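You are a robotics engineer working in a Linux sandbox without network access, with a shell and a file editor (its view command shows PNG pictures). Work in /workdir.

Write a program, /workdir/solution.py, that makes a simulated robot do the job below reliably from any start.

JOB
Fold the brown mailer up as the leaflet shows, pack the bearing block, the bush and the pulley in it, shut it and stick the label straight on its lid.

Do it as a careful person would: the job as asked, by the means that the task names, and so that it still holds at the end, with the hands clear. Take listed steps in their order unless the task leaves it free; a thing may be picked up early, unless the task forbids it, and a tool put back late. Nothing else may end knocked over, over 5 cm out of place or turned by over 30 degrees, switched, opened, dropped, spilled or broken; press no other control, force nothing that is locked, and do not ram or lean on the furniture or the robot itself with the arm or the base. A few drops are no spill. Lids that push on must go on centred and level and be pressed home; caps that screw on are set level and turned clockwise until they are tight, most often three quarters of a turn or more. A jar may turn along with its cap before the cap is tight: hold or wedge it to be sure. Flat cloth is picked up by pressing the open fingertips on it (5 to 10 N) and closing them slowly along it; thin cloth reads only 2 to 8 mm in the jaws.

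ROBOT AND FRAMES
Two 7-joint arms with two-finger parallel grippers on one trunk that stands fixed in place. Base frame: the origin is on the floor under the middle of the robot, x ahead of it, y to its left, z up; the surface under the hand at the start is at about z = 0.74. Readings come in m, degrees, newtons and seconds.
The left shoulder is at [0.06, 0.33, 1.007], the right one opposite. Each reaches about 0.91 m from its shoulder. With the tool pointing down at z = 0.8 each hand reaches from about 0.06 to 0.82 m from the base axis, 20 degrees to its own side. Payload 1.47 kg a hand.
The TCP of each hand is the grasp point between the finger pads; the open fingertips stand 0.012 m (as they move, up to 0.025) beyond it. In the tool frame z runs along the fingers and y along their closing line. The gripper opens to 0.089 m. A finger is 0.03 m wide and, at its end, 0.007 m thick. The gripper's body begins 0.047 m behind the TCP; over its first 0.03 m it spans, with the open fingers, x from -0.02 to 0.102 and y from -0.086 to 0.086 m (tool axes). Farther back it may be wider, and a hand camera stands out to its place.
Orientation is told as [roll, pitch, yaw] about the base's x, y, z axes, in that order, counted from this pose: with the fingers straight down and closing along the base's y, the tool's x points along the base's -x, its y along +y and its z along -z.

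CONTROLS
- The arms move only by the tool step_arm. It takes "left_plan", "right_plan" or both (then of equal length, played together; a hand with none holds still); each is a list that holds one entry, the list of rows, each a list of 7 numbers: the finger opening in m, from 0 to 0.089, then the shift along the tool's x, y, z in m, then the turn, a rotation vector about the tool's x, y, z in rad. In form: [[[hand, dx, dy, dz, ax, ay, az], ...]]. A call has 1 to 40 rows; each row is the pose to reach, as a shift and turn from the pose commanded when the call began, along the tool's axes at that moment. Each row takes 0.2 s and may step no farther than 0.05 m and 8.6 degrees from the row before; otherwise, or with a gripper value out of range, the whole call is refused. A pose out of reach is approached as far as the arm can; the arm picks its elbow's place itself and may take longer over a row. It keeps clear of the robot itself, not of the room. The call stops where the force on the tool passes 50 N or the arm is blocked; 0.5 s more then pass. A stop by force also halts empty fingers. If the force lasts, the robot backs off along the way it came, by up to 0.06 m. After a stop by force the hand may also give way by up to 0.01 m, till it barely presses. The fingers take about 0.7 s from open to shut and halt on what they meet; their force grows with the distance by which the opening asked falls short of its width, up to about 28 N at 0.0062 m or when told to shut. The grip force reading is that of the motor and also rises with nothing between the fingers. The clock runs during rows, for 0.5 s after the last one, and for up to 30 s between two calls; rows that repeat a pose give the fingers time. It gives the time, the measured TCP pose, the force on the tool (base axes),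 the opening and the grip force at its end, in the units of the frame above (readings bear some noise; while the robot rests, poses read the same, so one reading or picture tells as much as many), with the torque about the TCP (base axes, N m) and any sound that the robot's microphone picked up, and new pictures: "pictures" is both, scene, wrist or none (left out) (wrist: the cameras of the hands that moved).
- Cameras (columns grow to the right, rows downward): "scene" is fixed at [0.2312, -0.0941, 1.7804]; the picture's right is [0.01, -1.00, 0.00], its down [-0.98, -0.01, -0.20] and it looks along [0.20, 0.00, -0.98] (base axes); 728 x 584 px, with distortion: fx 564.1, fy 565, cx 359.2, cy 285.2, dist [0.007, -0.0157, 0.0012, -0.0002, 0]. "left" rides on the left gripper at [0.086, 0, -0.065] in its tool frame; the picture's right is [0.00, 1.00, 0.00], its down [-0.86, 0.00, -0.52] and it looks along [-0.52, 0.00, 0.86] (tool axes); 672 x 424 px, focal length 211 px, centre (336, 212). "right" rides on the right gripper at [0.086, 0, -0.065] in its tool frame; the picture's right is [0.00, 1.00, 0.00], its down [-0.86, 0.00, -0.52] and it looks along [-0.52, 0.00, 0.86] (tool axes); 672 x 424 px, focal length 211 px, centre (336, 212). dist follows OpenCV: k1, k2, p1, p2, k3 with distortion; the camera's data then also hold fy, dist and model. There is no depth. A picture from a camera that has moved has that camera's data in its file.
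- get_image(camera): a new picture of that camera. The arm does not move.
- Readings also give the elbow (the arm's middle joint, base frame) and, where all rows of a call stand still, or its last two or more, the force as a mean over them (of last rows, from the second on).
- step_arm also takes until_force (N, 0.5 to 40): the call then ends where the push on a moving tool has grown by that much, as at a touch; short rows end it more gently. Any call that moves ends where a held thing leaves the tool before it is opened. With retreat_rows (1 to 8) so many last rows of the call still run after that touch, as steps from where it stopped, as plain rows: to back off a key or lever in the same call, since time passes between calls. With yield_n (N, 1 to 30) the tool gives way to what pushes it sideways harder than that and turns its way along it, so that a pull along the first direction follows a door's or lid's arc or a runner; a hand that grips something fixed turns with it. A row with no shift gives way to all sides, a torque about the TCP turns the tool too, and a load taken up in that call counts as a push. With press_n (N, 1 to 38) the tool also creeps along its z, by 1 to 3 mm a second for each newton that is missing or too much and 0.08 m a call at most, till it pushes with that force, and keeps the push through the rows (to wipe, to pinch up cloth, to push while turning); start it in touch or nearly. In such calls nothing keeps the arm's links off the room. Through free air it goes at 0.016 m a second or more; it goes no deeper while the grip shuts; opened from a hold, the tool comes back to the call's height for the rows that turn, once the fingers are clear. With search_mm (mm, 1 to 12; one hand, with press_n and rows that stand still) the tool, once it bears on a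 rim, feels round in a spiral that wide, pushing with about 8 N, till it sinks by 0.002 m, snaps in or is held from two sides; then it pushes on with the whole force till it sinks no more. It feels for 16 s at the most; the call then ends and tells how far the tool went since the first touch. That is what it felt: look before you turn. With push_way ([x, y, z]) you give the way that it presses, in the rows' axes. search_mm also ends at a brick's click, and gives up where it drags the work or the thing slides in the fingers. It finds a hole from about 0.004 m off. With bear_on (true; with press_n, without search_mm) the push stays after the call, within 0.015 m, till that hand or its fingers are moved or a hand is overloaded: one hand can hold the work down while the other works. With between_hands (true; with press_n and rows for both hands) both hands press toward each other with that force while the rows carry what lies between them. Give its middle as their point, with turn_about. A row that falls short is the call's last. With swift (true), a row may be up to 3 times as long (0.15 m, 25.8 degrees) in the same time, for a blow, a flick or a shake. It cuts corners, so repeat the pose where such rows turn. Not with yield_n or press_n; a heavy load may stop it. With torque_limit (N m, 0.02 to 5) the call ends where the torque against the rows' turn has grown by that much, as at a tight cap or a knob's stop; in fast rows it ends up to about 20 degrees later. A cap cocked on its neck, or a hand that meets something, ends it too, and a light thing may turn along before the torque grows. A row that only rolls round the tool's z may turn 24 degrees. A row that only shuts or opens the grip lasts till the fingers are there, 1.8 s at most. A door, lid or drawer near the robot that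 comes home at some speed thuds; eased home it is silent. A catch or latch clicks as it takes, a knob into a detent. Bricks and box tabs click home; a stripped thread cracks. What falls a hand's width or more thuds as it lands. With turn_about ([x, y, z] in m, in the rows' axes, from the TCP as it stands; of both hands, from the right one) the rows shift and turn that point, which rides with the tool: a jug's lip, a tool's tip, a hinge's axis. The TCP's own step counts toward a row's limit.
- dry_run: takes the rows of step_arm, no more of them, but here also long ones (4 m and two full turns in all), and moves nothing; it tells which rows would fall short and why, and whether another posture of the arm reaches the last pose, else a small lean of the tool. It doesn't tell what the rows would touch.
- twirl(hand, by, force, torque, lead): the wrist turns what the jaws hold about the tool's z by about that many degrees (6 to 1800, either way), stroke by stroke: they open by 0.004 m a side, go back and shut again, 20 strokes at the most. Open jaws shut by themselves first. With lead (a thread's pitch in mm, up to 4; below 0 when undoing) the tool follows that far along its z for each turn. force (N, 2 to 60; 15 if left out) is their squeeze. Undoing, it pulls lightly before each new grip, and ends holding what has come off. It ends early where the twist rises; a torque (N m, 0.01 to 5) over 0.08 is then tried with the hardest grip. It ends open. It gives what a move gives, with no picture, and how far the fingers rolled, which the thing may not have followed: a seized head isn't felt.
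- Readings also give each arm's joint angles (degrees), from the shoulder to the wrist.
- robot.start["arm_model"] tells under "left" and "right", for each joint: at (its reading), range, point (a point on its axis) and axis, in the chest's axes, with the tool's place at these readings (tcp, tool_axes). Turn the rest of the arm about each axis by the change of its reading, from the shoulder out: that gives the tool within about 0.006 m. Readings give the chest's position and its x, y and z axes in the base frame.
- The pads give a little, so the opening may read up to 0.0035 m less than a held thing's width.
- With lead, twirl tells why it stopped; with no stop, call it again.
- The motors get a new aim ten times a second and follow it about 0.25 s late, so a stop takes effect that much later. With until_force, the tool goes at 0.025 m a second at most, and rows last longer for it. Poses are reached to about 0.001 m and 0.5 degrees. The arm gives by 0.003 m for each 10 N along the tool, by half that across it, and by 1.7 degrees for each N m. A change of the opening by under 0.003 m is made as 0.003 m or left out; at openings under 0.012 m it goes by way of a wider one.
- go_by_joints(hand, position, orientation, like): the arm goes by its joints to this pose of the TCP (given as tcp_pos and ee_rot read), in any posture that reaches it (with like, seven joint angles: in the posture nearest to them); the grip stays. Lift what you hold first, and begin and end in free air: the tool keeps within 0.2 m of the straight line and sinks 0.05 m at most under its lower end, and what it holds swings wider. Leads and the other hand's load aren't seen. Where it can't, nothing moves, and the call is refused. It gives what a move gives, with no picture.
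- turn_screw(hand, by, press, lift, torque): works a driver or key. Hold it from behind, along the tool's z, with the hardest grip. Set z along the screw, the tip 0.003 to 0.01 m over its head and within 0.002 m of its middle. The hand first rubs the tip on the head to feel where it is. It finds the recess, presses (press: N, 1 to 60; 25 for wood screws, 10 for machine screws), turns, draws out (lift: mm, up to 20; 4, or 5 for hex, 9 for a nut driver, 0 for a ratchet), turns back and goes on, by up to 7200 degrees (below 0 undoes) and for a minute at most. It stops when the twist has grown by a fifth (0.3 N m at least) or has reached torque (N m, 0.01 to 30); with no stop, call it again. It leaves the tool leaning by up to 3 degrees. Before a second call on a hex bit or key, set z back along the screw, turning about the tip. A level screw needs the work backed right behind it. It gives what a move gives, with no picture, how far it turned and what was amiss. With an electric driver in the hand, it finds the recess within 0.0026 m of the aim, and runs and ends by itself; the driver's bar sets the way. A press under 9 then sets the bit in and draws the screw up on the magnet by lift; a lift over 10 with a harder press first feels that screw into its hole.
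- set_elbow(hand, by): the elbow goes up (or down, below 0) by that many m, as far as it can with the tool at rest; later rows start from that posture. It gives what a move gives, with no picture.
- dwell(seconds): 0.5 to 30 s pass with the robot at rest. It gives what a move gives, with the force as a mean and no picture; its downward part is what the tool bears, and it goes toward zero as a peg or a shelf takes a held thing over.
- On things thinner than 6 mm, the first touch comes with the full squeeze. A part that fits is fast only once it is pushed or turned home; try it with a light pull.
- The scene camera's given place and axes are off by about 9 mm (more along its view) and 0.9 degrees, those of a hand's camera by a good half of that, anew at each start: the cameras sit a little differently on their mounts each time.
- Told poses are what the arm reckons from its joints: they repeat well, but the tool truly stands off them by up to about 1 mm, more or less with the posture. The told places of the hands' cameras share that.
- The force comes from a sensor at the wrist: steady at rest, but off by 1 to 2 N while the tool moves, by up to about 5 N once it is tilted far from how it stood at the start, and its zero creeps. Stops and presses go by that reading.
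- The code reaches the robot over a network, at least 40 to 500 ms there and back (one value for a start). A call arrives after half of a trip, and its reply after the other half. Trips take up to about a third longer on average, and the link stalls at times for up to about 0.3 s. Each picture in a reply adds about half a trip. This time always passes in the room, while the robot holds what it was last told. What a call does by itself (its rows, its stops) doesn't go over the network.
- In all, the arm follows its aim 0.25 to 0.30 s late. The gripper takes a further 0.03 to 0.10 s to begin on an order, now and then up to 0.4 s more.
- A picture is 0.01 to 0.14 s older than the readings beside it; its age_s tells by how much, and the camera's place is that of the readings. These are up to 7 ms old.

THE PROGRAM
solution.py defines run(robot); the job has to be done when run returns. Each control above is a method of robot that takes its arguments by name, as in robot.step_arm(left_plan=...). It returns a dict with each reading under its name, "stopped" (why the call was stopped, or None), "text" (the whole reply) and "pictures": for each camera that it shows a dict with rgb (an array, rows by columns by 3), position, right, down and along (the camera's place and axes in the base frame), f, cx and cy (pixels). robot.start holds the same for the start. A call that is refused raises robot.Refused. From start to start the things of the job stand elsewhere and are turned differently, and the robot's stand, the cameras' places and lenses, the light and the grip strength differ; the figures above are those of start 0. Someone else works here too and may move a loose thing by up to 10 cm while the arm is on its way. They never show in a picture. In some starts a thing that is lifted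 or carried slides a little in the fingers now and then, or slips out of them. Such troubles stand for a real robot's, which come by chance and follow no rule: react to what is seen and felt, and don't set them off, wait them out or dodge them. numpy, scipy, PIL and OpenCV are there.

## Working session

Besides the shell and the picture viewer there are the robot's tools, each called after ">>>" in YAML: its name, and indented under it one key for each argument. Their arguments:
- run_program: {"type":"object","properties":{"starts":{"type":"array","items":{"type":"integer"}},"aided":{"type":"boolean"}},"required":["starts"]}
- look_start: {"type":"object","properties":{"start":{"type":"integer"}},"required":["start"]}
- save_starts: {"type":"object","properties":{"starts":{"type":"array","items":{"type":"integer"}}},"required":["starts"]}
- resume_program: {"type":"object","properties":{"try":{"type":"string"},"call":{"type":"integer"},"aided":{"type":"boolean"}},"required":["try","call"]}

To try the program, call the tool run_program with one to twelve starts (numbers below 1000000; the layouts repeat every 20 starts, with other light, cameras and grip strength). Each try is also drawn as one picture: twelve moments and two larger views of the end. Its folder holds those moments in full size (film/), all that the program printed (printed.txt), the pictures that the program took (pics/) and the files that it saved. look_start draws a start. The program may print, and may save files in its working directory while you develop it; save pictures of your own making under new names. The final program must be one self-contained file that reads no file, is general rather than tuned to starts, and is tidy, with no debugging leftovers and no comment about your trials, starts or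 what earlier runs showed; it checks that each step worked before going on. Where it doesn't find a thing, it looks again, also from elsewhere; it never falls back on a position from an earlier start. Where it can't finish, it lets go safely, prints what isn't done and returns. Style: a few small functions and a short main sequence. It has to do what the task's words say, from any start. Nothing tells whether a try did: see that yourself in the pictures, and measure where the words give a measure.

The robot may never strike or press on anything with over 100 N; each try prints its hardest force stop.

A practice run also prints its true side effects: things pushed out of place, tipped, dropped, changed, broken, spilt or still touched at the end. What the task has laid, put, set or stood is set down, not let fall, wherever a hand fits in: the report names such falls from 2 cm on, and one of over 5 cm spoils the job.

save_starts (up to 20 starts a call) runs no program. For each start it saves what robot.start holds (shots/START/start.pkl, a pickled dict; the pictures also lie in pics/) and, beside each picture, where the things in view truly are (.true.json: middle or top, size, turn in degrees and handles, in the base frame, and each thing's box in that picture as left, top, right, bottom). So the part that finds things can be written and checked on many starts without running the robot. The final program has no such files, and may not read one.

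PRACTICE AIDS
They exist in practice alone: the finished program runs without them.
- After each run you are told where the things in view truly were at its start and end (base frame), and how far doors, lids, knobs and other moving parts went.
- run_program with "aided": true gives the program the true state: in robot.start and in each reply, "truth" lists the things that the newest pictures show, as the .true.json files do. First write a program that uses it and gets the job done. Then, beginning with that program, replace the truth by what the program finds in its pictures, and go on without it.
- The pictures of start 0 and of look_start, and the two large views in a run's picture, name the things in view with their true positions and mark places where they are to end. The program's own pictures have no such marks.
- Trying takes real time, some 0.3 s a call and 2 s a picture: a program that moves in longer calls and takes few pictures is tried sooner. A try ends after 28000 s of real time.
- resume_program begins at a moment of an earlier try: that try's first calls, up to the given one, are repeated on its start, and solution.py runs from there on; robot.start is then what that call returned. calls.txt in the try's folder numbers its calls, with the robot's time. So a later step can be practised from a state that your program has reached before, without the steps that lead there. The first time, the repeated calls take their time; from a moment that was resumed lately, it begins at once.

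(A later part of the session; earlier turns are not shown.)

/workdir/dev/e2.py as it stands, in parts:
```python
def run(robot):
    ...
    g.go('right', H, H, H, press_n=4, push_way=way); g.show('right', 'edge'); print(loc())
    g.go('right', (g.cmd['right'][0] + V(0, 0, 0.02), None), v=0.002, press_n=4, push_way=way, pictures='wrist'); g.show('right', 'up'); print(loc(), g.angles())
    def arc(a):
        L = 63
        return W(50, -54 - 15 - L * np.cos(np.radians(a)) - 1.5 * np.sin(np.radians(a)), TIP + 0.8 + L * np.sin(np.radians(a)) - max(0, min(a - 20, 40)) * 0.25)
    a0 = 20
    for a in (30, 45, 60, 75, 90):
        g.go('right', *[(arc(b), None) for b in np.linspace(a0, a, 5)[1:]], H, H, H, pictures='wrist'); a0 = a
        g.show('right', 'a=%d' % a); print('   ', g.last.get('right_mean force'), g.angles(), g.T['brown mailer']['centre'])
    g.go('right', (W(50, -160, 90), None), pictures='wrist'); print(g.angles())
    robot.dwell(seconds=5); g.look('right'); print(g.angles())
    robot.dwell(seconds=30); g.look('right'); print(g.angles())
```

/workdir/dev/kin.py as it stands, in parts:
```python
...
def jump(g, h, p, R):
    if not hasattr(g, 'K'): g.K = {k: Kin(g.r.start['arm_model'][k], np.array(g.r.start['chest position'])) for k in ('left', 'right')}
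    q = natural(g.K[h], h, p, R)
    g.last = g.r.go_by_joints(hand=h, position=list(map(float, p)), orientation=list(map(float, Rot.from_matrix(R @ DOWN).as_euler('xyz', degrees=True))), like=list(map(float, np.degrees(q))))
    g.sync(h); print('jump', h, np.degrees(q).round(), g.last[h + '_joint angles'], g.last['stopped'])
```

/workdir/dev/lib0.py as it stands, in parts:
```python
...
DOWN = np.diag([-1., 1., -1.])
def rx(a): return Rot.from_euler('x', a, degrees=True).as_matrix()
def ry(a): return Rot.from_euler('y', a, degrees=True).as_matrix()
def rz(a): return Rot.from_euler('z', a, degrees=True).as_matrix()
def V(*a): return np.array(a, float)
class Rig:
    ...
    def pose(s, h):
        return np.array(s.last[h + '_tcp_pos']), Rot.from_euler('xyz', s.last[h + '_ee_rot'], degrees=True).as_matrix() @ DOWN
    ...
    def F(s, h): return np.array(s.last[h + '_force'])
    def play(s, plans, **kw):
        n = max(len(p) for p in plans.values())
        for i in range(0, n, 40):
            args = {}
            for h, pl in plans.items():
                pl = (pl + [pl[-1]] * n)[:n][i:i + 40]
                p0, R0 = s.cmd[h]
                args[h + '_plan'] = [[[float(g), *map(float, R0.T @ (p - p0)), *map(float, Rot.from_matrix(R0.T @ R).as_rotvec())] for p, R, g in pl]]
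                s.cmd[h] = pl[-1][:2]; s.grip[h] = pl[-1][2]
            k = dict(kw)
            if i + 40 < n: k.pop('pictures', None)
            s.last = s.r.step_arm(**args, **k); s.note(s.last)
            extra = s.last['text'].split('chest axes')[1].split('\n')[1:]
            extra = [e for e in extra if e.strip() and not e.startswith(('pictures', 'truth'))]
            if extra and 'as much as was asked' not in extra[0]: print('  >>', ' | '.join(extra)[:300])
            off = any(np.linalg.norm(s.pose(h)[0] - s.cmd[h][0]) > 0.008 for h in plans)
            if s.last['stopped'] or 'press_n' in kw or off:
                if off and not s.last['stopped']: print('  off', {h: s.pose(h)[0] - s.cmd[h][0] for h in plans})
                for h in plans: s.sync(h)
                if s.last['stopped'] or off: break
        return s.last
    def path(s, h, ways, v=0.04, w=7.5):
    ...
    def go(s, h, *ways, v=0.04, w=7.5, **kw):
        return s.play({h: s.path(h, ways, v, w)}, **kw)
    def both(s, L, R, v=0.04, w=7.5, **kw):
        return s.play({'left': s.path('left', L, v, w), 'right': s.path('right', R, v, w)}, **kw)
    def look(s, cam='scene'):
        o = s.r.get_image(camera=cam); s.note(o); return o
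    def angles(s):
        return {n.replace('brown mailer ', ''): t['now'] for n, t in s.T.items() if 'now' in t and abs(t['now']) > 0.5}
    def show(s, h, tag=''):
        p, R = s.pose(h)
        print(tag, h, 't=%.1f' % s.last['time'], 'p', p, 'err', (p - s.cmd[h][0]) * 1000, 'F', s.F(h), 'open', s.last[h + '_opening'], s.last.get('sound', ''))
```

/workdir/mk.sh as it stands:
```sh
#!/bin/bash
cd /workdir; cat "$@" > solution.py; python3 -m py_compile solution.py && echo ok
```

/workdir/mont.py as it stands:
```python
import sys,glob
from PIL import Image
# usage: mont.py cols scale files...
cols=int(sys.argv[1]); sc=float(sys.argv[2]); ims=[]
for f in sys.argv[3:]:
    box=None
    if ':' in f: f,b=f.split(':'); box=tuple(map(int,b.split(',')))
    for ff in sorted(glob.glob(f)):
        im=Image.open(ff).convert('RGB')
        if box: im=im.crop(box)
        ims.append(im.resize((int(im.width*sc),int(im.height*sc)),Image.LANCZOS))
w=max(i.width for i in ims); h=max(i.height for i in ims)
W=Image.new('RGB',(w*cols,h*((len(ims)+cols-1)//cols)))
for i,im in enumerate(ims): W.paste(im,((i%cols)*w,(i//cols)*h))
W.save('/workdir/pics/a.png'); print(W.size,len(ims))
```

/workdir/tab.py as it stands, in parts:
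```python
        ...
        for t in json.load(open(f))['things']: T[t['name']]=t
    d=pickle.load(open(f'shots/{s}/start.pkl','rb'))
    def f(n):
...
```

>>> resume_program:
  try: "007_start17"
  call: 7
  aided: true

```text
start 17: the program ran to its end; ended at 68 s after 31 calls; force stops 0; side effects: ship box is still touched; picture: runs/008_start17/film.png
truly, at the start (base frame, m): brown mailer middle [0.473, 0.022, 0.741], turned -86.0 degrees; bearing block middle [0.496, 0.302, 0.748], turned 92.0 degrees; brown mailer inside top [0.477, 0.022, 0.743], turned -86.0 degrees; bush middle [0.608, 0.188, 0.748], turned 167.0 degrees; pulley middle [0.346, 0.29, 0.748], turned -176.0 degrees; label middle [0.515, -0.321, 0.815], turned -123.0 degrees; brown mailer left inner wall middle [0.457, 0.22, 0.741], turned to 0.0 degrees (shut 90.0, open 0.0); brown mailer right outer wall middle [0.483, -0.108, 0.741], turned to -0.0 degrees (shut 90.0, open 0.0); brown mailer left wall top middle [0.46, 0.186, 0.741], turned to 0.0 degrees (shut 90.0, open 0.0); brown mailer right wall top middle [0.486, -0.142, 0.741], turned to 0.0 degrees (shut 90.0, open 0.0); brown mailer right back ear middle [0.566, -0.09, 0.741], turned to 0.0 degrees (shut 90.0, open 0.0); brown mailer left front ear middle [0.38, 0.134, 0.741], turned to -0.0 degrees (shut 90.0, open 0.0); brown mailer left outer wall middle [0.463, 0.152, 0.741], turned to -0.0 degrees (shut 90.0, open 0.0); brown mailer right inner wall middle [0.489, -0.177, 0.741], turned to 0.0 degrees (shut 90.0, open 0.0); brown mailer right front ear middle [0.398, -0.103, 0.741], turned to -0.0 degrees (shut 90.0, open 0.0); brown mailer back wall middle [0.558, 0.029, 0.741], turned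 to -0.0 degrees (shut 90.0, open 0.0)
truly, at the end (base frame, m): brown mailer middle [0.484, 0.021, 0.741], turned -82.0 degrees; bearing block middle [0.496, 0.302, 0.748], turned 92.0 degrees; brown mailer inside top [0.488, 0.021, 0.743], turned -82.0 degrees; bush middle [0.605, 0.192, 0.748], turned 171.0 degrees; pulley middle [0.346, 0.29, 0.748], turned -176.0 degrees; label middle [0.515, -0.321, 0.815], turned -123.0 degrees; brown mailer front wall middle [0.399, 0.009, 0.742], turned to 0.5 degrees (shut 90.0, open 0.0); brown mailer left outer wall middle [0.465, 0.15, 0.741], turned to 0.0 degrees (shut 90.0, open 0.0); brown mailer left back ear middle [0.55, 0.15, 0.742], turned to 0.0 degrees (shut 90.0, open 0.0); brown mailer back wall middle [0.569, 0.033, 0.741], turned to 0.0 degrees (shut 90.0, open 0.0); brown mailer right front ear middle [0.417, -0.109, 0.742], turned to -0.0 degrees (shut 90.0, open 0.0); brown mailer left wall top middle [0.46, 0.184, 0.742], turned to -0.0 degrees (shut 90.0, open 0.0); brown mailer left front ear middle [0.384, 0.127, 0.742], turned to 0.0 degrees (shut 90.0, open 0.0); brown mailer left inner wall middle [0.456, 0.218, 0.742], turned to -0.0 degrees (shut 90.0, open 0.0); brown mailer left lid wing middle [0.636, 0.154, 0.742], turned to 0.0 degrees (shut 90.0, open 0.0); brown mailer right outer wall middle [0.502, -0.108, 0.742], turned to 0.0 degrees (shut 90.0, open 0.0)
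truly, parts that move: brown mailer left inner wall turns from 90 (shut) to 0 (open) degrees: 0 at the start, 0 to 0 on the way, -0 at the end; brown mailer right outer wall turns from 90 (shut) to 0 (open) degrees: -0 at the start, -0 to -0 on the way, 0 at the end; brown mailer left wall top turns from 90 (shut) to 0 (open) degrees: 0 at the start, 0 to 0 on the way, -0 at the end; brown mailer right wall top turns from 90 (shut) to 0 (open) degrees: 0 at the start, 0 to 0 on the way, 0 at the end; brown mailer right back ear turns from 90 (shut) to 0 (open) degrees: 0 at the start, 0 to 0 on the way, 0 at the end; brown mailer left front ear turns from 90 (shut) to 0 (open) degrees: -0 at the start, -0 to -0 on the way, 0 at the end; brown mailer left outer wall turns from 90 (shut) to 0 (open) degrees: -0 at the start, -0 to -0 on the way, 0 at the end; brown mailer right inner wall turns from 90 (shut) to 0 (open) degrees: 0 at the start, 0 to 0 on the way, 0 at the end
pad3 z0 -0.9 [  50.4 -119.7   -1.1] [-0.1719 -0.8891  1.    ]
  edge [  50.7 -114.7   -1.4] [ 1.2981 -3.8164  1.1   ]
  up [  51.1 -113.6    1.6] [ 1.8446 -3.2584 -1.2   ] {'front wall': 2.5}
  up [  50.6 -111.2    8.5] [-0.0917  0.1077 -0.1   ] {'front wall': 0.9}
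outer z0 0.0 [  50.4 -119.5    0.1] [-0.5545 -0.6576  1.5   ]
  edge [  50.9 -112.8   -0.1] [ 0.2498 -3.1301  1.    ]
  up [  51.2 -112.1    2.7] [ 1.5215 -3.5334 -1.4   ] {'front wall': 3.5}
  up [  50.4 -109.     9.4] [ 0.   0.  -0.1] {}
outer5 z0 -0.5 [  49.7 -118.8   -0.7] [ 1.0002 -1.2844  2.3   ]
  edge [  49.3 -112.4   -0.5] [-0.6107 -1.3554  0.2   ]
  up [  50.4 -111.1    3.7] [-0.0252 -2.807  -1.5   ] {'front wall': 3.6}
  up [  49.5 -107.8    9.6] [-0.2154 -0.1833 -0.3   ] {}
narrow z0 -0.3 [  49.7 -119.1   -0.1] [0.008  0.0997 0.    ]
  off {'right': array([0.0084, 0.0004, 0.0003])}
  edge [  50.3 -110.6   -0.2] [ 0.2727 -5.3391  2.2   ]
  up [  50.6 -109.     3.4] [ 1.2065 -3.7087 -1.2   ] {'front wall': 2.7}
  up [  50.9 -107.     8.5] [ 0.0195 -1.0048 -0.9   ] {'front wall': 2.4}
narrow-shovel z0 1.5 [  49.7 -118.6    1.5] [-0.0997  0.008  -0.1   ]
  off {'right': array([0.0108, 0.0013, 0.0003])}
  edge [  49.6 -108.1    1.6] [ 0.0836 -0.2074 -0.2   ]
  up [  51.  -105.1    4.4] [ 1.6086 -4.9449 -0.4   ] {'front wall': 2.6}
  up [  49.8 -101.5   10.8] [ 0.291  -0.1237 -0.2   ] {}
```

```bash
cd /workdir; cat > dev/e4.py <<'E'
def run(robot):
    g = Rig(robot)
    c = V(0.473, 0.022, 0.74); yaw = -85.6; M = rz(yaw)
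    W = lambda x, y, z: c + M @ V(x, y, z) / 1000
    H = (None, None); TIP = 24.5
    YL = M @ rx(-15) @ ry(-20) @ DOWN
    R = M @ rx(-5) @ rz(180) @ DOWN; off = V(0, -7, 24.5); op = 0; f = 12
    P = lambda y, z: (W(30, y, z) - R @ off / 1000, R, op)
    HP = lambda z: (W(30, 35, z) - YL @ V(0, 0, 0.0245), YL, 0)
    g.both([HP(80)], [P(-135, 60)]); g.both([HP(12)], [P(-125, 6)])
    g.go('left', HP(-5), v=0.002, until_force=2)
    g.go('left', H, H, H, H, press_n=35, bear_on=True, push_way=list(map(float, YL.T @ V(0, 0, -1)))); g.show('left', 'card')
    loc = lambda: (M.T @ (g.pose('right')[0] + R @ off / 1000 - c) * 1000).round(1)
    g.go('right', P(-125, -8), v=0.002, until_force=2); z0 = loc()[2]
    g.go('right', P(-125, z0 - 0.2), P(-119, z0 - 0.2), H, v=0.003); print('z0', z0, loc(), M.T @ g.F('right'))
    way = list(map(float, R.T @ M @ V(0, 1, 0)))
    g.go('right', H, H, H, H, press_n=f, push_way=way); print('  edge', loc(), M.T @ g.F('right'))
    for i in range(6):
        g.go('right', (g.cmd['right'][0] + V(0, 0, 0.005), None), v=0.0025, press_n=f if i < 3 else 6, push_way=way, pictures='wrist'); print('  up', loc(), M.T @ g.F('right'), g.angles(), g.T['brown mailer']['centre'])
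E
./mk.sh dev/lib0.py dev/kin.py dev/e4.py
```

```text
ok
```

>>> resume_program:
  try: "007_start17"
  call: 3
  aided: true

```text
start 17: the program ran to its end; ended at 31 s after 13 calls; force stops 0; side effects: ship box is still touched; picture: runs/009_start17/film.png
truly, at the start (base frame, m): brown mailer middle [0.473, 0.022, 0.741], turned -86.0 degrees; bearing block middle [0.496, 0.302, 0.748], turned 92.0 degrees; brown mailer inside top [0.477, 0.022, 0.743], turned -86.0 degrees; bush middle [0.608, 0.188, 0.748], turned 167.0 degrees; pulley middle [0.346, 0.29, 0.748], turned -176.0 degrees; label middle [0.515, -0.321, 0.815], turned -123.0 degrees; brown mailer left inner wall middle [0.457, 0.22, 0.741], turned to 0.0 degrees (shut 90.0, open 0.0); brown mailer right outer wall middle [0.483, -0.108, 0.741], turned to -0.0 degrees (shut 90.0, open 0.0); brown mailer left wall top middle [0.46, 0.186, 0.741], turned to 0.0 degrees (shut 90.0, open 0.0); brown mailer right wall top middle [0.486, -0.142, 0.741], turned to 0.0 degrees (shut 90.0, open 0.0); brown mailer right back ear middle [0.566, -0.09, 0.741], turned to 0.0 degrees (shut 90.0, open 0.0); brown mailer left front ear middle [0.38, 0.134, 0.741], turned to -0.0 degrees (shut 90.0, open 0.0); brown mailer left outer wall middle [0.463, 0.152, 0.741], turned to -0.0 degrees (shut 90.0, open 0.0); brown mailer right inner wall middle [0.489, -0.177, 0.741], turned to 0.0 degrees (shut 90.0, open 0.0); brown mailer right front ear middle [0.398, -0.103, 0.741], turned to -0.0 degrees (shut 90.0, open 0.0); brown mailer back wall middle [0.558, 0.029, 0.741], turned to -0.0 degrees (shut 90.0, open 0.0)
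truly, at the end (base frame, m): brown mailer middle [0.48, 0.02, 0.741], turned -86.0 degrees; bearing block middle [0.496, 0.302, 0.748], turned 92.0 degrees; brown mailer inside top [0.484, 0.02, 0.743], turned -86.0 degrees; bush middle [0.608, 0.188, 0.748], turned 167.0 degrees; pulley middle [0.346, 0.29, 0.748], turned -176.0 degrees; label middle [0.515, -0.321, 0.815], turned -123.0 degrees; brown mailer back wall middle [0.565, 0.027, 0.742], turned to 0.1 degrees (shut 90.0, open 0.0); brown mailer front wall middle [0.395, 0.013, 0.742], turned to -0.0 degrees (shut 90.0, open 0.0); brown mailer right front ear middle [0.405, -0.105, 0.742], turned to 0.0 degrees (shut 90.0, open 0.0); brown mailer right back ear middle [0.573, -0.092, 0.742], turned to 0.0 degrees (shut 90.0, open 0.0); brown mailer right outer wall middle [0.49, -0.11, 0.742], turned to 0.1 degrees (shut 90.0, open 0.0); brown mailer lid middle [0.649, 0.033, 0.742], turned to -0.1 degrees (shut 90.0, open 0.0); brown mailer left back ear middle [0.555, 0.145, 0.742], turned to 0.0 degrees (shut 90.0, open 0.0); brown mailer right wall top middle [0.493, -0.144, 0.742], turned to -0.0 degrees (shut 90.0, open 0.0); brown mailer left front ear middle [0.387, 0.132, 0.742], turned to 0.0 degrees (shut 90.0, open 0.0); brown mailer right lid wing middle [0.658, -0.077, 0.742], turned to 0.0 degrees (shut 90.0, open 0.0)
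truly, parts that move: brown mailer left inner wall turns from 90 (shut) to 0 (open) degrees: 0 at the start, 0 to 0 on the way, 0 at the end; brown mailer right outer wall turns from 90 (shut) to 0 (open) degrees: -0 at the start, -0 to 0.1 on the way, 0.1 at the end; brown mailer left wall top turns from 90 (shut) to 0 (open) degrees: 0 at the start, 0 to 0 on the way, 0 at the end; brown mailer right wall top turns from 90 (shut) to 0 (open) degrees: 0 at the start, 0 to 0 on the way, -0 at the end; brown mailer right back ear turns from 90 (shut) to 0 (open) degrees: 0 at the start, 0 to 0 on the way, 0 at the end; brown mailer left front ear turns from 90 (shut) to 0 (open) degrees: -0 at the start, -0 to -0 on the way, 0 at the end; brown mailer left outer wall turns from 90 (shut) to 0 (open) degrees: -0 at the start, -0 to -0 on the way, -0 at the end; brown mailer right inner wall turns from 90 (shut) to 0 (open) degrees: 0 at the start, 0 to 0 on the way, 0 at the end
card left t=19.8 p [0.5186 0.0034 0.7694] err [0. 0. 0.] F [-9.2  6.7 34.6] open 0.0 
z0 -0.2 [  29.8 -119.5   -0.5] [-0.5676 -0.859   2.    ]
  edge [  29.8 -111.9   -0.5] [  2.5384 -10.0243   7.2   ]
  up [  30.5 -110.3    1.2] [ 0.7131 -7.6773 -0.8   ] {'front wall': 1.4} [0.478, 0.02, 0.741]
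  up [  30.8 -108.4    6.3] [ 1.2346 -8.7204 -0.9   ] {'front wall': 6.1} [0.479, 0.02, 0.741]
  up [  31.  -107.2   10.5] [ 1.0889 -9.311  -1.5   ] {'front wall': 10.0} [0.48, 0.02, 0.741]
  up [  30.  -102.4   19.4] [ 0.   0.  -0.1] {} [0.48, 0.02, 0.741]
  up [ 30.1 -97.3  24.4] [-0.1227 -0.2914 -0.4   ] {} [0.48, 0.02, 0.741]
  up [ 29.9 -92.3  29.4] [-0.0077 -0.0997  0.    ] {} [0.48, 0.02, 0.741]
```

```bash
cd /workdir; cat > t2.py <<'E'
exec(open('dev/lib0.py').read())
def rectify(im,k,z=0.74,s=0.5):
    ys,xs=np.meshgrid(np.arange(800,-800,-1/s),np.arange(1100,0,-1/s))
    P=np.stack([xs/1000,ys/1000,0*xs+z],-1)-k['position']
    w=P@k['along']; u=k['cx']+k['f']*(P@k['right'])/w; v=k['cy']+k['f']*(P@k['down'])/w
    u[w<0]=-1
    return cv2.remap(im,u.astype('f4'),v.astype('f4'),cv2.INTER_LINEAR)
out=[]
for s in range(20):
    d=pickle.load(open(f'shots/{s}/start.pkl','rb'))
    a=rectify(d['pictures']['right']['rgb'],d['pictures']['right'],s=0.3); b=rectify(d['pictures']['left']['rgb'],d['pictures']['left'],s=0.3)
    a[:,:200]=b[:,:200]
    a=np.ascontiguousarray(a[...,::-1])
    for x in range(200,1100,100): cv2.line(a,(230,int((1100-x)*.3)),(250,int((1100-x)*.3)),(0,0,255))
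    cv2.putText(a,str(s),(5,20),0,0.7,(0,0,255),2)
    out.append(a)
cv2.imwrite('pics/a.png',np.vstack([np.hstack(out[i:i+4]) for i in range(0,20,4)]))
E
python3 t2.py
```

```text
(no output)
```

View /workdir/pics/a.png

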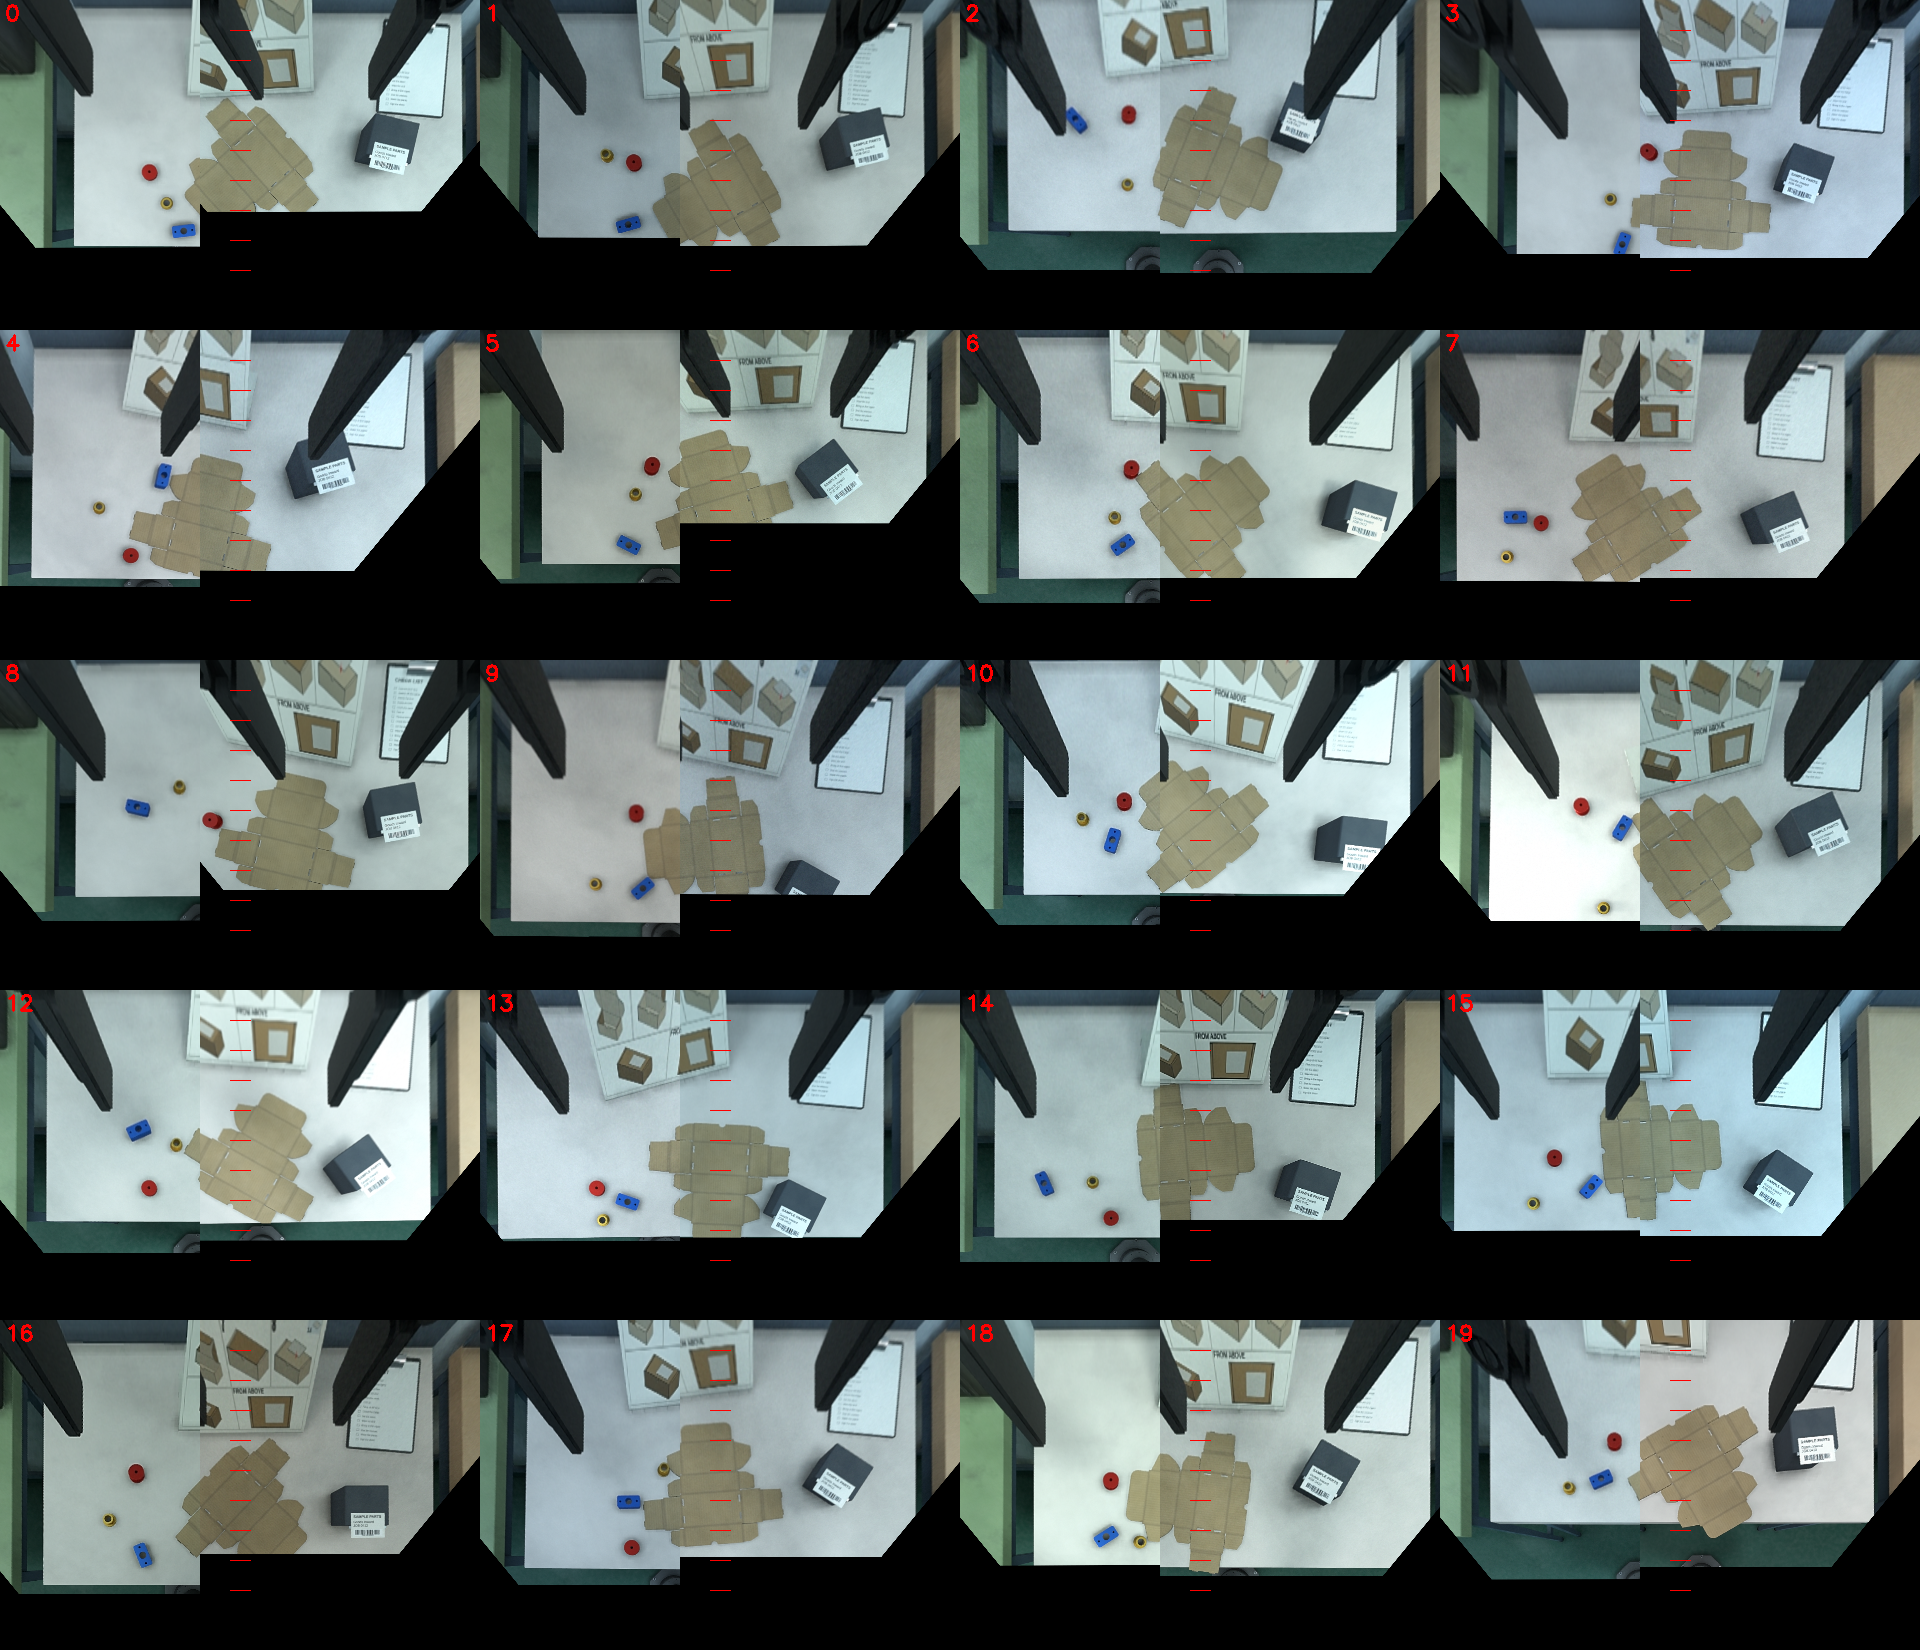

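```bash
cd /workdir; cat > dev/e5.py <<'E'
def run(robot):
    g = Rig(robot)
    H = (None, None); TIP = 24.5
    def frame():
        m = g.T['brown mailer']; c = V(*m['centre']); c[2] = 0.74; M = rz(m['yaw']); print('frame', c, m['yaw'])
        return c, M, (lambda x, y, z: c + M @ V(x, y, z) / 1000)
    c = V(0.473, 0.022, 0.74); M = rz(-85.6); W = lambda x, y, z: c + M @ V(x, y, z) / 1000
    g.go('left', (W(0, 30, 90), M @ DOWN, 0.085), (W(0, 30, 24), None))
    g.go('left', (W(0, 30, 10), None), v=0.002, until_force=2)
    g.go('left', H, H, H, press_n=10); g.show('left')
    c = V(0.345, 0.0, 0.74); M = rz(-90)
    p = W(0, 30, 0); p[2] = g.cmd['left'][0][2]
    g.go('left', (p, M @ DOWN), v=0.012, press_n=10); g.show('left')
    g.go('left', (W(0, 30, 100), None), pictures='wrist')
    c, M, W = frame()
    YL = M @ ry(-35) @ DOWN
    HP = lambda z: (W(-60, 10, z) - YL @ V(-0.012, 0, 0.0235), YL, 0.04)
    def arc(a, r=52):
        tilt = max(0, min(40, 70 - a)) - max(0, a - 100) * 0.0
        R = M @ rx(tilt) @ rz(180) @ DOWN
        pt = V(40, -54, 1.5) + rx(-a) @ V(0, -63, -1.5)
        if a > 80: pt = V(40, -54, 1.5) + rx(-a) @ V(0, -56, -1.5)
        return W(*pt) - R @ V(0, -0.007, 0.0245 - (0.005 if a <= 80 else 0)), R, 0
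    p0 = arc(-8)
    g.both([HP(80)], [(p0[0] + V(-0.03, 0, 0.1), p0[1], 0)]); g.both([HP(12)], [(p0[0] + V(-0.03, 0, 0), p0[1], 0), p0])
    g.go('left', HP(-8), v=0.002, until_force=2)
    g.go('left', H, H, H, H, press_n=25, bear_on=True, push_way=list(map(float, YL.T @ V(0, 0, -1)))); g.show('left', 'card')
    a0 = -8
    def rep(t):
        F = M.T @ V(*g.last['right_mean force']); print(t, F.round(2), g.angles(), g.T['brown mailer']['centre'], g.T['brown mailer']['yaw'])
    for a in (-8, 5, 10, 20, 30, 45, 60, 45, 30, 15, 60, 75, 90, 110, 130, 110, 90, 75):
        g.go('right', *[arc(b) for b in np.linspace(a0, a, 2 + abs(a - a0) // 5)[1:]], H, H, H, pictures='wrist'); a0 = a; rep('a=%d' % a)
    g.go('right', (W(50, -160, 90), None), pictures='wrist'); print(g.angles())
    robot.dwell(seconds=30); g.look('right'); print(g.angles())
E
./mk.sh dev/lib0.py dev/kin.py dev/e5.py
```

```text
ok
```

>>> resume_program:
  try: "007_start17"
  call: 3
  aided: true

```text
start 17: the program ran to its end; ended at 103 s after 30 calls; force stops 1, the hardest at 50 N; side effects: ship box is still touched; picture: runs/010_start17/film.png
truly, at the start (base frame, m): brown mailer middle [0.473, 0.022, 0.741], turned -86.0 degrees; bearing block middle [0.496, 0.302, 0.748], turned 92.0 degrees; brown mailer inside top [0.477, 0.022, 0.743], turned -86.0 degrees; bush middle [0.608, 0.188, 0.748], turned 167.0 degrees; pulley middle [0.346, 0.29, 0.748], turned -176.0 degrees; label middle [0.515, -0.321, 0.815], turned -123.0 degrees; brown mailer left inner wall middle [0.457, 0.22, 0.741], turned to 0.0 degrees (shut 90.0, open 0.0); brown mailer right outer wall middle [0.483, -0.108, 0.741], turned to -0.0 degrees (shut 90.0, open 0.0); brown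 mailer left wall top middle [0.46, 0.186, 0.741], turned to 0.0 degrees (shut 90.0, open 0.0); brown mailer right wall top middle [0.486, -0.142, 0.741], turned to 0.0 degrees (shut 90.0, open 0.0); brown mailer right back ear middle [0.566, -0.09, 0.741], turned to 0.0 degrees (shut 90.0, open 0.0); brown mailer left front ear middle [0.38, 0.134, 0.741], turned to -0.0 degrees (shut 90.0, open 0.0); brown mailer left outer wall middle [0.463, 0.152, 0.741], turned to -0.0 degrees (shut 90.0, open 0.0); brown mailer right inner wall middle [0.489, -0.177, 0.741], turned to 0.0 degrees (shut 90.0, open 0.0); brown mailer right front ear middle [0.398, -0.103, 0.741], turned to -0.0 degrees (shut 90.0, open 0.0); brown mailer back wall middle [0.558, 0.029, 0.741], turned to -0.0 degrees (shut 90.0, open 0.0)
truly, at the end (base frame, m): brown mailer middle [0.399, 0.001, 0.741], turned -89.0 degrees; bearing block middle [0.496, 0.302, 0.748], turned 92.0 degrees; brown mailer inside top [0.403, 0.001, 0.743], turned -89.0 degrees; bush middle [0.608, 0.188, 0.748], turned 166.0 degrees; pulley middle [0.346, 0.29, 0.748], turned -176.0 degrees; label middle [0.515, -0.321, 0.815], turned -123.0 degrees; brown mailer left outer wall middle [0.396, 0.131, 0.742], turned to 0.1 degrees (shut 90.0, open 0.0); brown mailer left back ear middle [0.48, 0.122, 0.742], turned to 0.1 degrees (shut 90.0, open 0.0); brown mailer left wall top middle [0.395, 0.166, 0.742], turned to -0.0 degrees (shut 90.0, open 0.0); brown mailer left front ear middle [0.312, 0.117, 0.742], turned to 0.0 degrees (shut 90.0, open 0.0); brown mailer back wall middle [0.485, 0.003, 0.741], turned to 0.0 degrees (shut 90.0, open 0.0); brown mailer left inner wall middle [0.394, 0.2, 0.742], turned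 to -0.0 degrees (shut 90.0, open 0.0); brown mailer front wall middle [0.314, -0.001, 0.742], turned to 0.2 degrees (shut 90.0, open 0.0); brown mailer right front ear middle [0.318, -0.12, 0.742], turned to 0.0 degrees (shut 90.0, open 0.0); brown mailer left lid wing middle [0.566, 0.115, 0.742], turned to 0.2 degrees (shut 90.0, open 0.0); brown mailer lid middle [0.569, 0.005, 0.742], turned to -0.0 degrees (shut 90.0, open 0.0)
truly, parts that move: brown mailer left inner wall turns from 90 (shut) to 0 (open) degrees: 0 at the start, 0 to 0 on the way, -0 at the end; brown mailer right outer wall turns from 90 (shut) to 0 (open) degrees: -0 at the start, -0 to 0.1 on the way, 0 at the end; brown mailer left wall top turns from 90 (shut) to 0 (open) degrees: 0 at the start, 0 to 0 on the way, -0 at the end; brown mailer right wall top turns from 90 (shut) to 0 (open) degrees: 0 at the start, 0 to 0 on the way, -0 at the end; brown mailer right back ear turns from 90 (shut) to 0 (open) degrees: 0 at the start, 0 to 0 on the way, 0 at the end; brown mailer left front ear turns from 90 (shut) to 0 (open) degrees: -0 at the start, -0 to -0 on the way, 0 at the end; brown mailer left outer wall turns from 90 (shut) to 0 (open) degrees: -0 at the start, -0 to 0.2 on the way, 0.1 at the end; brown mailer right inner wall turns from 90 (shut) to 0 (open) degrees: 0 at the start, 0 to 0 on the way, 0 at the end
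r: 1, the hardest at 50 N | stopped in row 4 (right hand): the force on the tool passed its limit at 50 N (the readings are from after the stop); the commanded pose is now the measured one
  >> stops so far: 1, the hardest at 50 N | stopped in row 2 (left hand): the force on the tool changed by as much as was asked; the commanded pose now lies on the row's line, as far along as the tool got
  >> stops so far: 1, the hardest at 50 N
card left t=29.8 p [0.4065 0.0854 0.7702] err [0. 0. 0.] F [-4.5  4.4 26.1] open 0.042 
  >> stops so far: 1, the hardest at 50 N
  off {'right': array([-0.0094,  0.0003,  0.0007])}
a=-8 [  5.46 -21.35   5.35] {} [0.398, 0.002, 0.741] -88.0
  >> stops so far: 1, the hardest at 50 N
  off {'right': array([-0.0052,  0.0017, -0.0068])}
a=5 [  1.92 -29.99 -14.39] {} [0.398, 0.002, 0.741] -88.0
  >> stops so far: 1, the hardest at 50 N
a=10 [ -1.28 -32.07 -18.17] {} [0.398, 0.002, 0.741] -88.0
  >> stops so far: 1, the hardest at 50 N
  off {'right': array([ 0.0135, -0.0023,  0.0063])}
a=20 [ 0.5   0.5  -0.17] {} [0.398, 0.002, 0.741] -88.0
  >> stops so far: 1, the hardest at 50 N
a=30 [ 0.45  0.53 -0.08] {} [0.398, 0.001, 0.741] -88.0
  >> stops so far: 1, the hardest at 50 N
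a=45 [ 0.41 -0.05 -0.4 ] {} [0.398, 0.001, 0.741] -88.0
  >> stops so far: 1, the hardest at 50 N
a=60 [ 0.21  0.   -0.23] {} [0.398, 0.001, 0.741] -88.0
  >> stops so far: 1, the hardest at 50 N
a=45 [ 0.31  0.29 -0.05] {} [0.398, 0.001, 0.741] -88.0
  >> stops so far: 1, the hardest at 50 N
a=30 [ 0.46  0.51 -0.14] {} [0.398, 0.001, 0.741] -88.0
  >> stops so far: 1, the hardest at 50 N
a=15 [0.45 0.65 0.11] {} [0.398, 0.001, 0.741] -88.0
  >> stops so far: 1, the hardest at 50 N
a=60 [ 0.17  0.02 -0.24] {} [0.399, 0.001, 0.741] -88.0
  >> stops so far: 1, the hardest at 50 N
a=75 [-0.18 -0.15 -0.17] {} [0.399, 0.001, 0.741] -88.0
  >> stops so far: 1, the hardest at 50 N
a=90 [ 0.08 -0.13 -0.25] {} [0.399, 0.001, 0.741] -88.0
  >> stops so far: 1, the hardest at 50 N
a=110 [ 0.01 -0.01 -0.24] {} [0.399, 0.001, 0.741] -88.0
  >> stops so far: 1, the hardest at 50 N
a=130 [-0.17 -0.04 -0.1 ] {} [0.399, 0.001, 0.741] -88.0
  >> stops so far: 1, the hardest at 50 N
a=110 [-0.11  0.2  -0.14] {} [0.399, 0.001, 0.741] -88.0
  >> stops so far: 1, the hardest at 50 N
a=90 [ 0.04 -0.07 -0.23] {} [0.399, 0.001, 0.741] -88.0
  >> stops so far: 1, the hardest at 50 N
a=75 [-0.01  0.12 -0.25] {} [0.399, 0.001, 0.741] -88.0
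  >> stops so far: 1, the hardest at 50 N
{}
{}
```

```bash
cd /workdir; head -12 runs/010_start17/printed.txt | cut -c1-220; python3 mont.py 3 0.8 runs/010_start17/film/0[1-6]*.png
```

```text
 left t=19.2 p [0.5046 0.0248 0.756 ] err [0. 0. 0.] F [-2.   1.7  9.7] open 0.0864 
 left t=22.1 p [ 0.3785 -0.0012  0.7551] err [0. 0. 0.] F [ 2.2  2.2 11. ] open 0.0872 
  >> stopped in row 3 (left hand): the held thing left the tool; the commanded pose is now the measured one
frame [0.397 0.002 0.74 ] -88.0
  >> stops so far: 1, the hardest at 50 N | stopped in row 4 (right hand): the force on the tool passed its limit at 50 N (the readings are from after the stop); the commanded pose is now the measured one
  >> stops so far: 1, the hardest at 50 N | stopped in row 2 (left hand): the force on the tool changed by as much as was asked; the commanded pose now lies on the row's line, as far along as the tool got
  >> stops so far: 1, the hardest at 50 N
card left t=29.8 p [0.4065 0.0854 0.7702] err [0. 0. 0.] F [-4.5  4.4 26.1] open 0.042 
  >> stops so far: 1, the hardest at 50 N
  off {'right': array([-0.0094,  0.0003,  0.0007])}
a=-8 [  5.46 -21.35   5.35] {} [0.398, 0.002, 0.741] -88.0
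  >> stops so far: 1, the hardest at 50 N
(1536, 640) 6
```

View /workdir/pics/a.png

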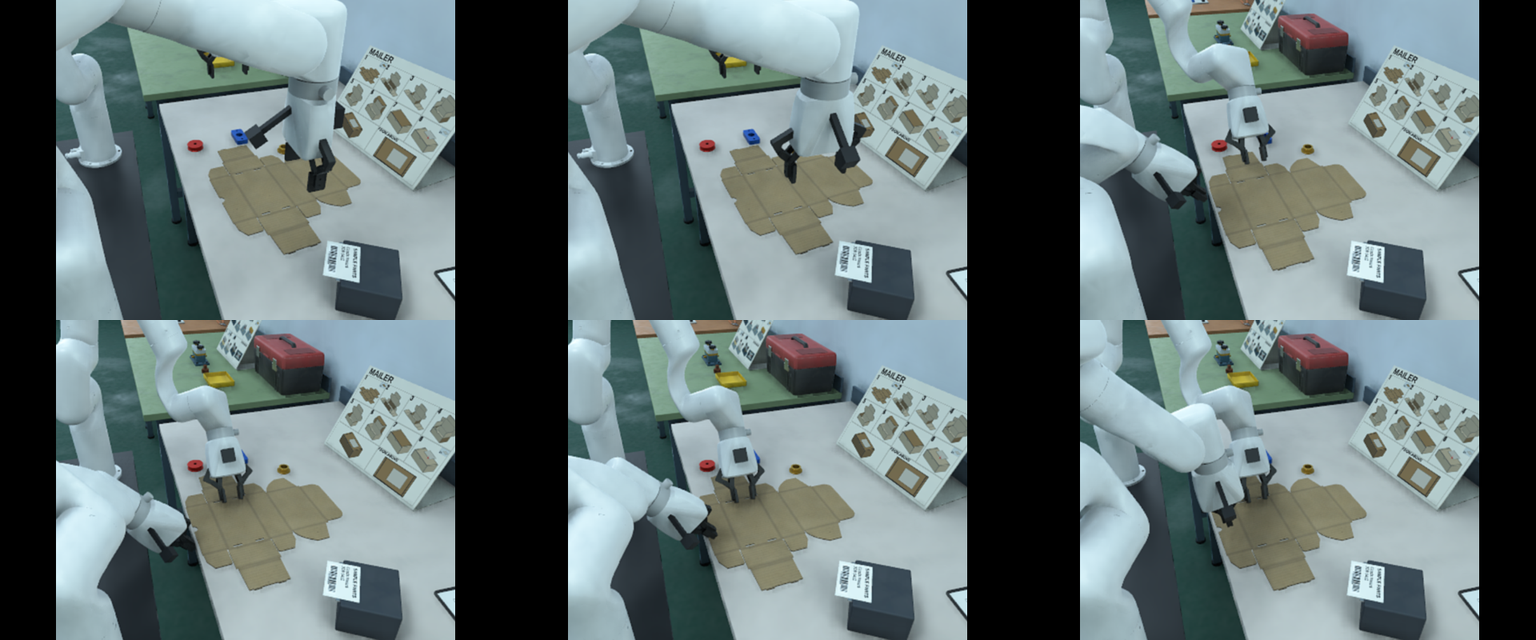

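```bash
cd /workdir; python3 - <<'E'
s=open('dev/lib0.py').read()
s=s.replace("not e.startswith(('pictures', 'truth'))","not e.startswith(('pictures', 'truth', 'stops so far'))")
s=s.replace("""                if s.last['stopped'] or off: break
""","""                if s.last['stopped'] and 'held thing left' in s.last['stopped'] and not kw.get('press_n'):
                    import re
                    r = int(re.search(r'row (\\d+)', s.last['text'].split('chest axes')[1]).group(1))
                    return s.play({h: (pl + [pl[-1]] * n)[:n][i + r - 1:] for h, pl in plans.items()}, **kw)
                if s.last['stopped'] and 'limit' in s.last['stopped']: raise RuntimeError('force stop')
                if s.last['stopped'] or off: break
""")
open('dev/lib0.py','w').write(s)
E
cat > dev/e6.py <<'E'
def run(robot):
    g = Rig(robot)
    H = (None, None); TIP = 24.5
    c = V(0.473, 0.022, 0.74); M = rz(-85.6); W = lambda x, y, z: c + M @ V(x, y, z) / 1000
    g.go('left', (W(0, 30, 90), M @ DOWN, 0.085), (W(0, 30, 24), None))
    g.go('left', (W(0, 30, 10), None), v=0.002, until_force=2)
    def rep(t): print(t, g.pose('left')[0], g.last['left_ee_rot'][2], g.F('left'), g.last['left_opening'], g.T['brown mailer']['centre'], g.T['brown mailer']['yaw'])
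    g.go('left', H, H, H, press_n=10, pictures='wrist'); rep('0')
    for f, v, d in ((10, 0.004, (0, -0.02)), (10, 0.004, (-0.03, 0)), (10, 0.012, (-0.036, 0)), (10, 0.012, (0.036, 0)), (4, 0.012, (-0.036, 0)), (4, 0.004, (-0.03, 0)), (4, 0.004, (-0.03, 0))):
        g.go('left', (g.cmd['left'][0] + V(*d, 0), None), v=v, press_n=f, pictures='wrist'); rep((f, v, d))
    for a in (15, -30, 15):
        g.go('left', (None, rz(a) @ g.cmd['left'][1]), w=4, press_n=5, pictures='wrist'); rep(a)
E
./mk.sh dev/lib0.py dev/kin.py dev/e6.py
```

```text
ok
```

>>> resume_program:
  try: "007_start17"
  call: 3
  aided: true

```text
start 17: the program ran to its end; ended at 38 s after 13 calls; force stops 0; side effects: ship box is still touched; ship box front is still touched; picture: runs/011_start17/film.png
truly, at the start (base frame, m): brown mailer middle [0.473, 0.022, 0.741], turned -86.0 degrees; bearing block middle [0.496, 0.302, 0.748], turned 92.0 degrees; brown mailer inside top [0.477, 0.022, 0.743], turned -86.0 degrees; bush middle [0.608, 0.188, 0.748], turned 167.0 degrees; pulley middle [0.346, 0.29, 0.748], turned -176.0 degrees; label middle [0.515, -0.321, 0.815], turned -123.0 degrees; brown mailer left inner wall middle [0.457, 0.22, 0.741], turned to 0.0 degrees (shut 90.0, open 0.0); brown mailer right outer wall middle [0.483, -0.108, 0.741], turned to -0.0 degrees (shut 90.0, open 0.0); brown mailer left wall top middle [0.46, 0.186, 0.741], turned to 0.0 degrees (shut 90.0, open 0.0); brown mailer right wall top middle [0.486, -0.142, 0.741], turned to 0.0 degrees (shut 90.0, open 0.0); brown mailer right back ear middle [0.566, -0.09, 0.741], turned to 0.0 degrees (shut 90.0, open 0.0); brown mailer left front ear middle [0.38, 0.134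, 0.741], turned to -0.0 degrees (shut 90.0, open 0.0); brown mailer left outer wall middle [0.463, 0.152, 0.741], turned to -0.0 degrees (shut 90.0, open 0.0); brown mailer right inner wall middle [0.489, -0.177, 0.741], turned to 0.0 degrees (shut 90.0, open 0.0); brown mailer right front ear middle [0.398, -0.103, 0.741], turned to -0.0 degrees (shut 90.0, open 0.0); brown mailer back wall middle [0.558, 0.029, 0.741], turned to -0.0 degrees (shut 90.0, open 0.0)
truly, at the end (base frame, m): brown mailer middle [0.417, 0.002, 0.741], turned -85.0 degrees; bearing block middle [0.496, 0.302, 0.748], turned 92.0 degrees; brown mailer inside top [0.421, 0.002, 0.743], turned -85.0 degrees; bush middle [0.608, 0.188, 0.748], turned 167.0 degrees; pulley middle [0.346, 0.29, 0.748], turned -176.0 degrees; label middle [0.515, -0.321, 0.815], turned -123.0 degrees; brown mailer front wall middle [0.332, -0.005, 0.741], turned to 0.0 degrees (shut 90.0, open 0.0); brown mailer back wall middle [0.502, 0.008, 0.741], turned to 0.0 degrees (shut 90.0, open 0.0); brown mailer left front ear middle [0.324, 0.113, 0.742], turned to 0.0 degrees (shut 90.0, open 0.0); brown mailer left outer wall middle [0.407, 0.131, 0.741], turned to 0.0 degrees (shut 90.0, open 0.0); brown mailer right front ear middle [0.343, -0.123, 0.742], turned to 0.0 degrees (shut 90.0, open 0.0); brown mailer right outer wall middle [0.427, -0.128, 0.742], turned to 0.0 degrees (shut 90.0, open 0.0); brown mailer left back ear middle [0.492, 0.127, 0.742], turned to 0.3 degrees (shut 90.0, open 0.0); brown mailer right back ear middle [0.51, -0.11, 0.742], turned to 0.1 degrees (shut 90.0, open 0.0); brown mailer right wall top middle [0.43, -0.163, 0.742], turned to 0.0 degrees (shut 90.0, open 0.0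); brown mailer left inner wall middle [0.401, 0.2, 0.742], turned to -0.0 degrees (shut 90.0, open 0.0)
truly, parts that move: brown mailer left inner wall turns from 90 (shut) to 0 (open) degrees: 0 at the start, 0 to 0 on the way, -0 at the end; brown mailer right outer wall turns from 90 (shut) to 0 (open) degrees: -0 at the start, -0 to 0.2 on the way, 0 at the end; brown mailer left wall top turns from 90 (shut) to 0 (open) degrees: 0 at the start, 0 to 0 on the way, 0 at the end; brown mailer right wall top turns from 90 (shut) to 0 (open) degrees: 0 at the start, 0 to 0 on the way, 0 at the end; brown mailer right back ear turns from 90 (shut) to 0 (open) degrees: 0 at the start, 0 to 0.1 on the way, 0.1 at the end; brown mailer left front ear turns from 90 (shut) to 0 (open) degrees: -0 at the start, -0 to -0 on the way, 0 at the end; brown mailer left outer wall turns from 90 (shut) to 0 (open) degrees: -0 at the start, -0 to 0.3 on the way, 0 at the end; brown mailer right inner wall turns from 90 (shut) to 0 (open) degrees: 0 at the start, 0 to 0 on the way, 0 at the end
0 [0.5049 0.0246 0.7559] -85.4 [-2.1  1.7 10.1] 0.0869 [0.473, 0.022, 0.741] -86.0
(10, 0.004, (0, -0.02)) [0.5061 0.0057 0.7541] -85.2 [0.2 3.3 8.9] 0.0872 [0.475, 0.006, 0.741] -85.0
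(10, 0.004, (-0.03, 0)) [0.4781 0.0035 0.7553] -85.3 [2.7 0.4 9.1] 0.0869 [0.461, 0.004, 0.741] -85.0
(10, 0.012, (-0.036, 0)) [0.4422 0.0031 0.7553] -85.3 [ 3.1 -0.3  7.7] 0.0872 [0.437, 0.003, 0.741] -84.0
(10, 0.012, (0.036, 0)) [0.4724 0.0025 0.7549] -85.7 [-3.9  0.6 12.3] 0.0876 [0.454, 0.001, 0.741] -86.0
(4, 0.012, (-0.036, 0)) [0.4394 0.004  0.7561] -85.5 [ 0.8  1.  10.3] 0.086 [0.44, 0.002, 0.741] -85.0
  >> stopped in row 8 (left hand): the held thing left the tool; the commanded pose is now the measured one
(4, 0.004, (-0.03, 0)) [0.4129 0.0051 0.7566] -85.6 [-1.3 -0.3  2.5] 0.0857 [0.428, 0.002, 0.741] -85.0
(4, 0.004, (-0.03, 0)) [0.3844 0.0054 0.7564] -85.5 [0.3 1.4 4.4] 0.0857 [0.417, 0.001, 0.741] -85.0
15 [0.384  0.0048 0.7561] -70.9 [ 0.6 -0.2  5.4] 0.086 [0.417, 0.001, 0.741] -85.0
-30 [0.3838 0.0048 0.7562] -100.4 [0.1 0.4 5.9] 0.086 [0.417, 0.001, 0.741] -86.0
15 [0.3842 0.005  0.7562] -85.7 [-0.1 -0.9  5.6] 0.086 [0.417, 0.002, 0.741] -85.0
```

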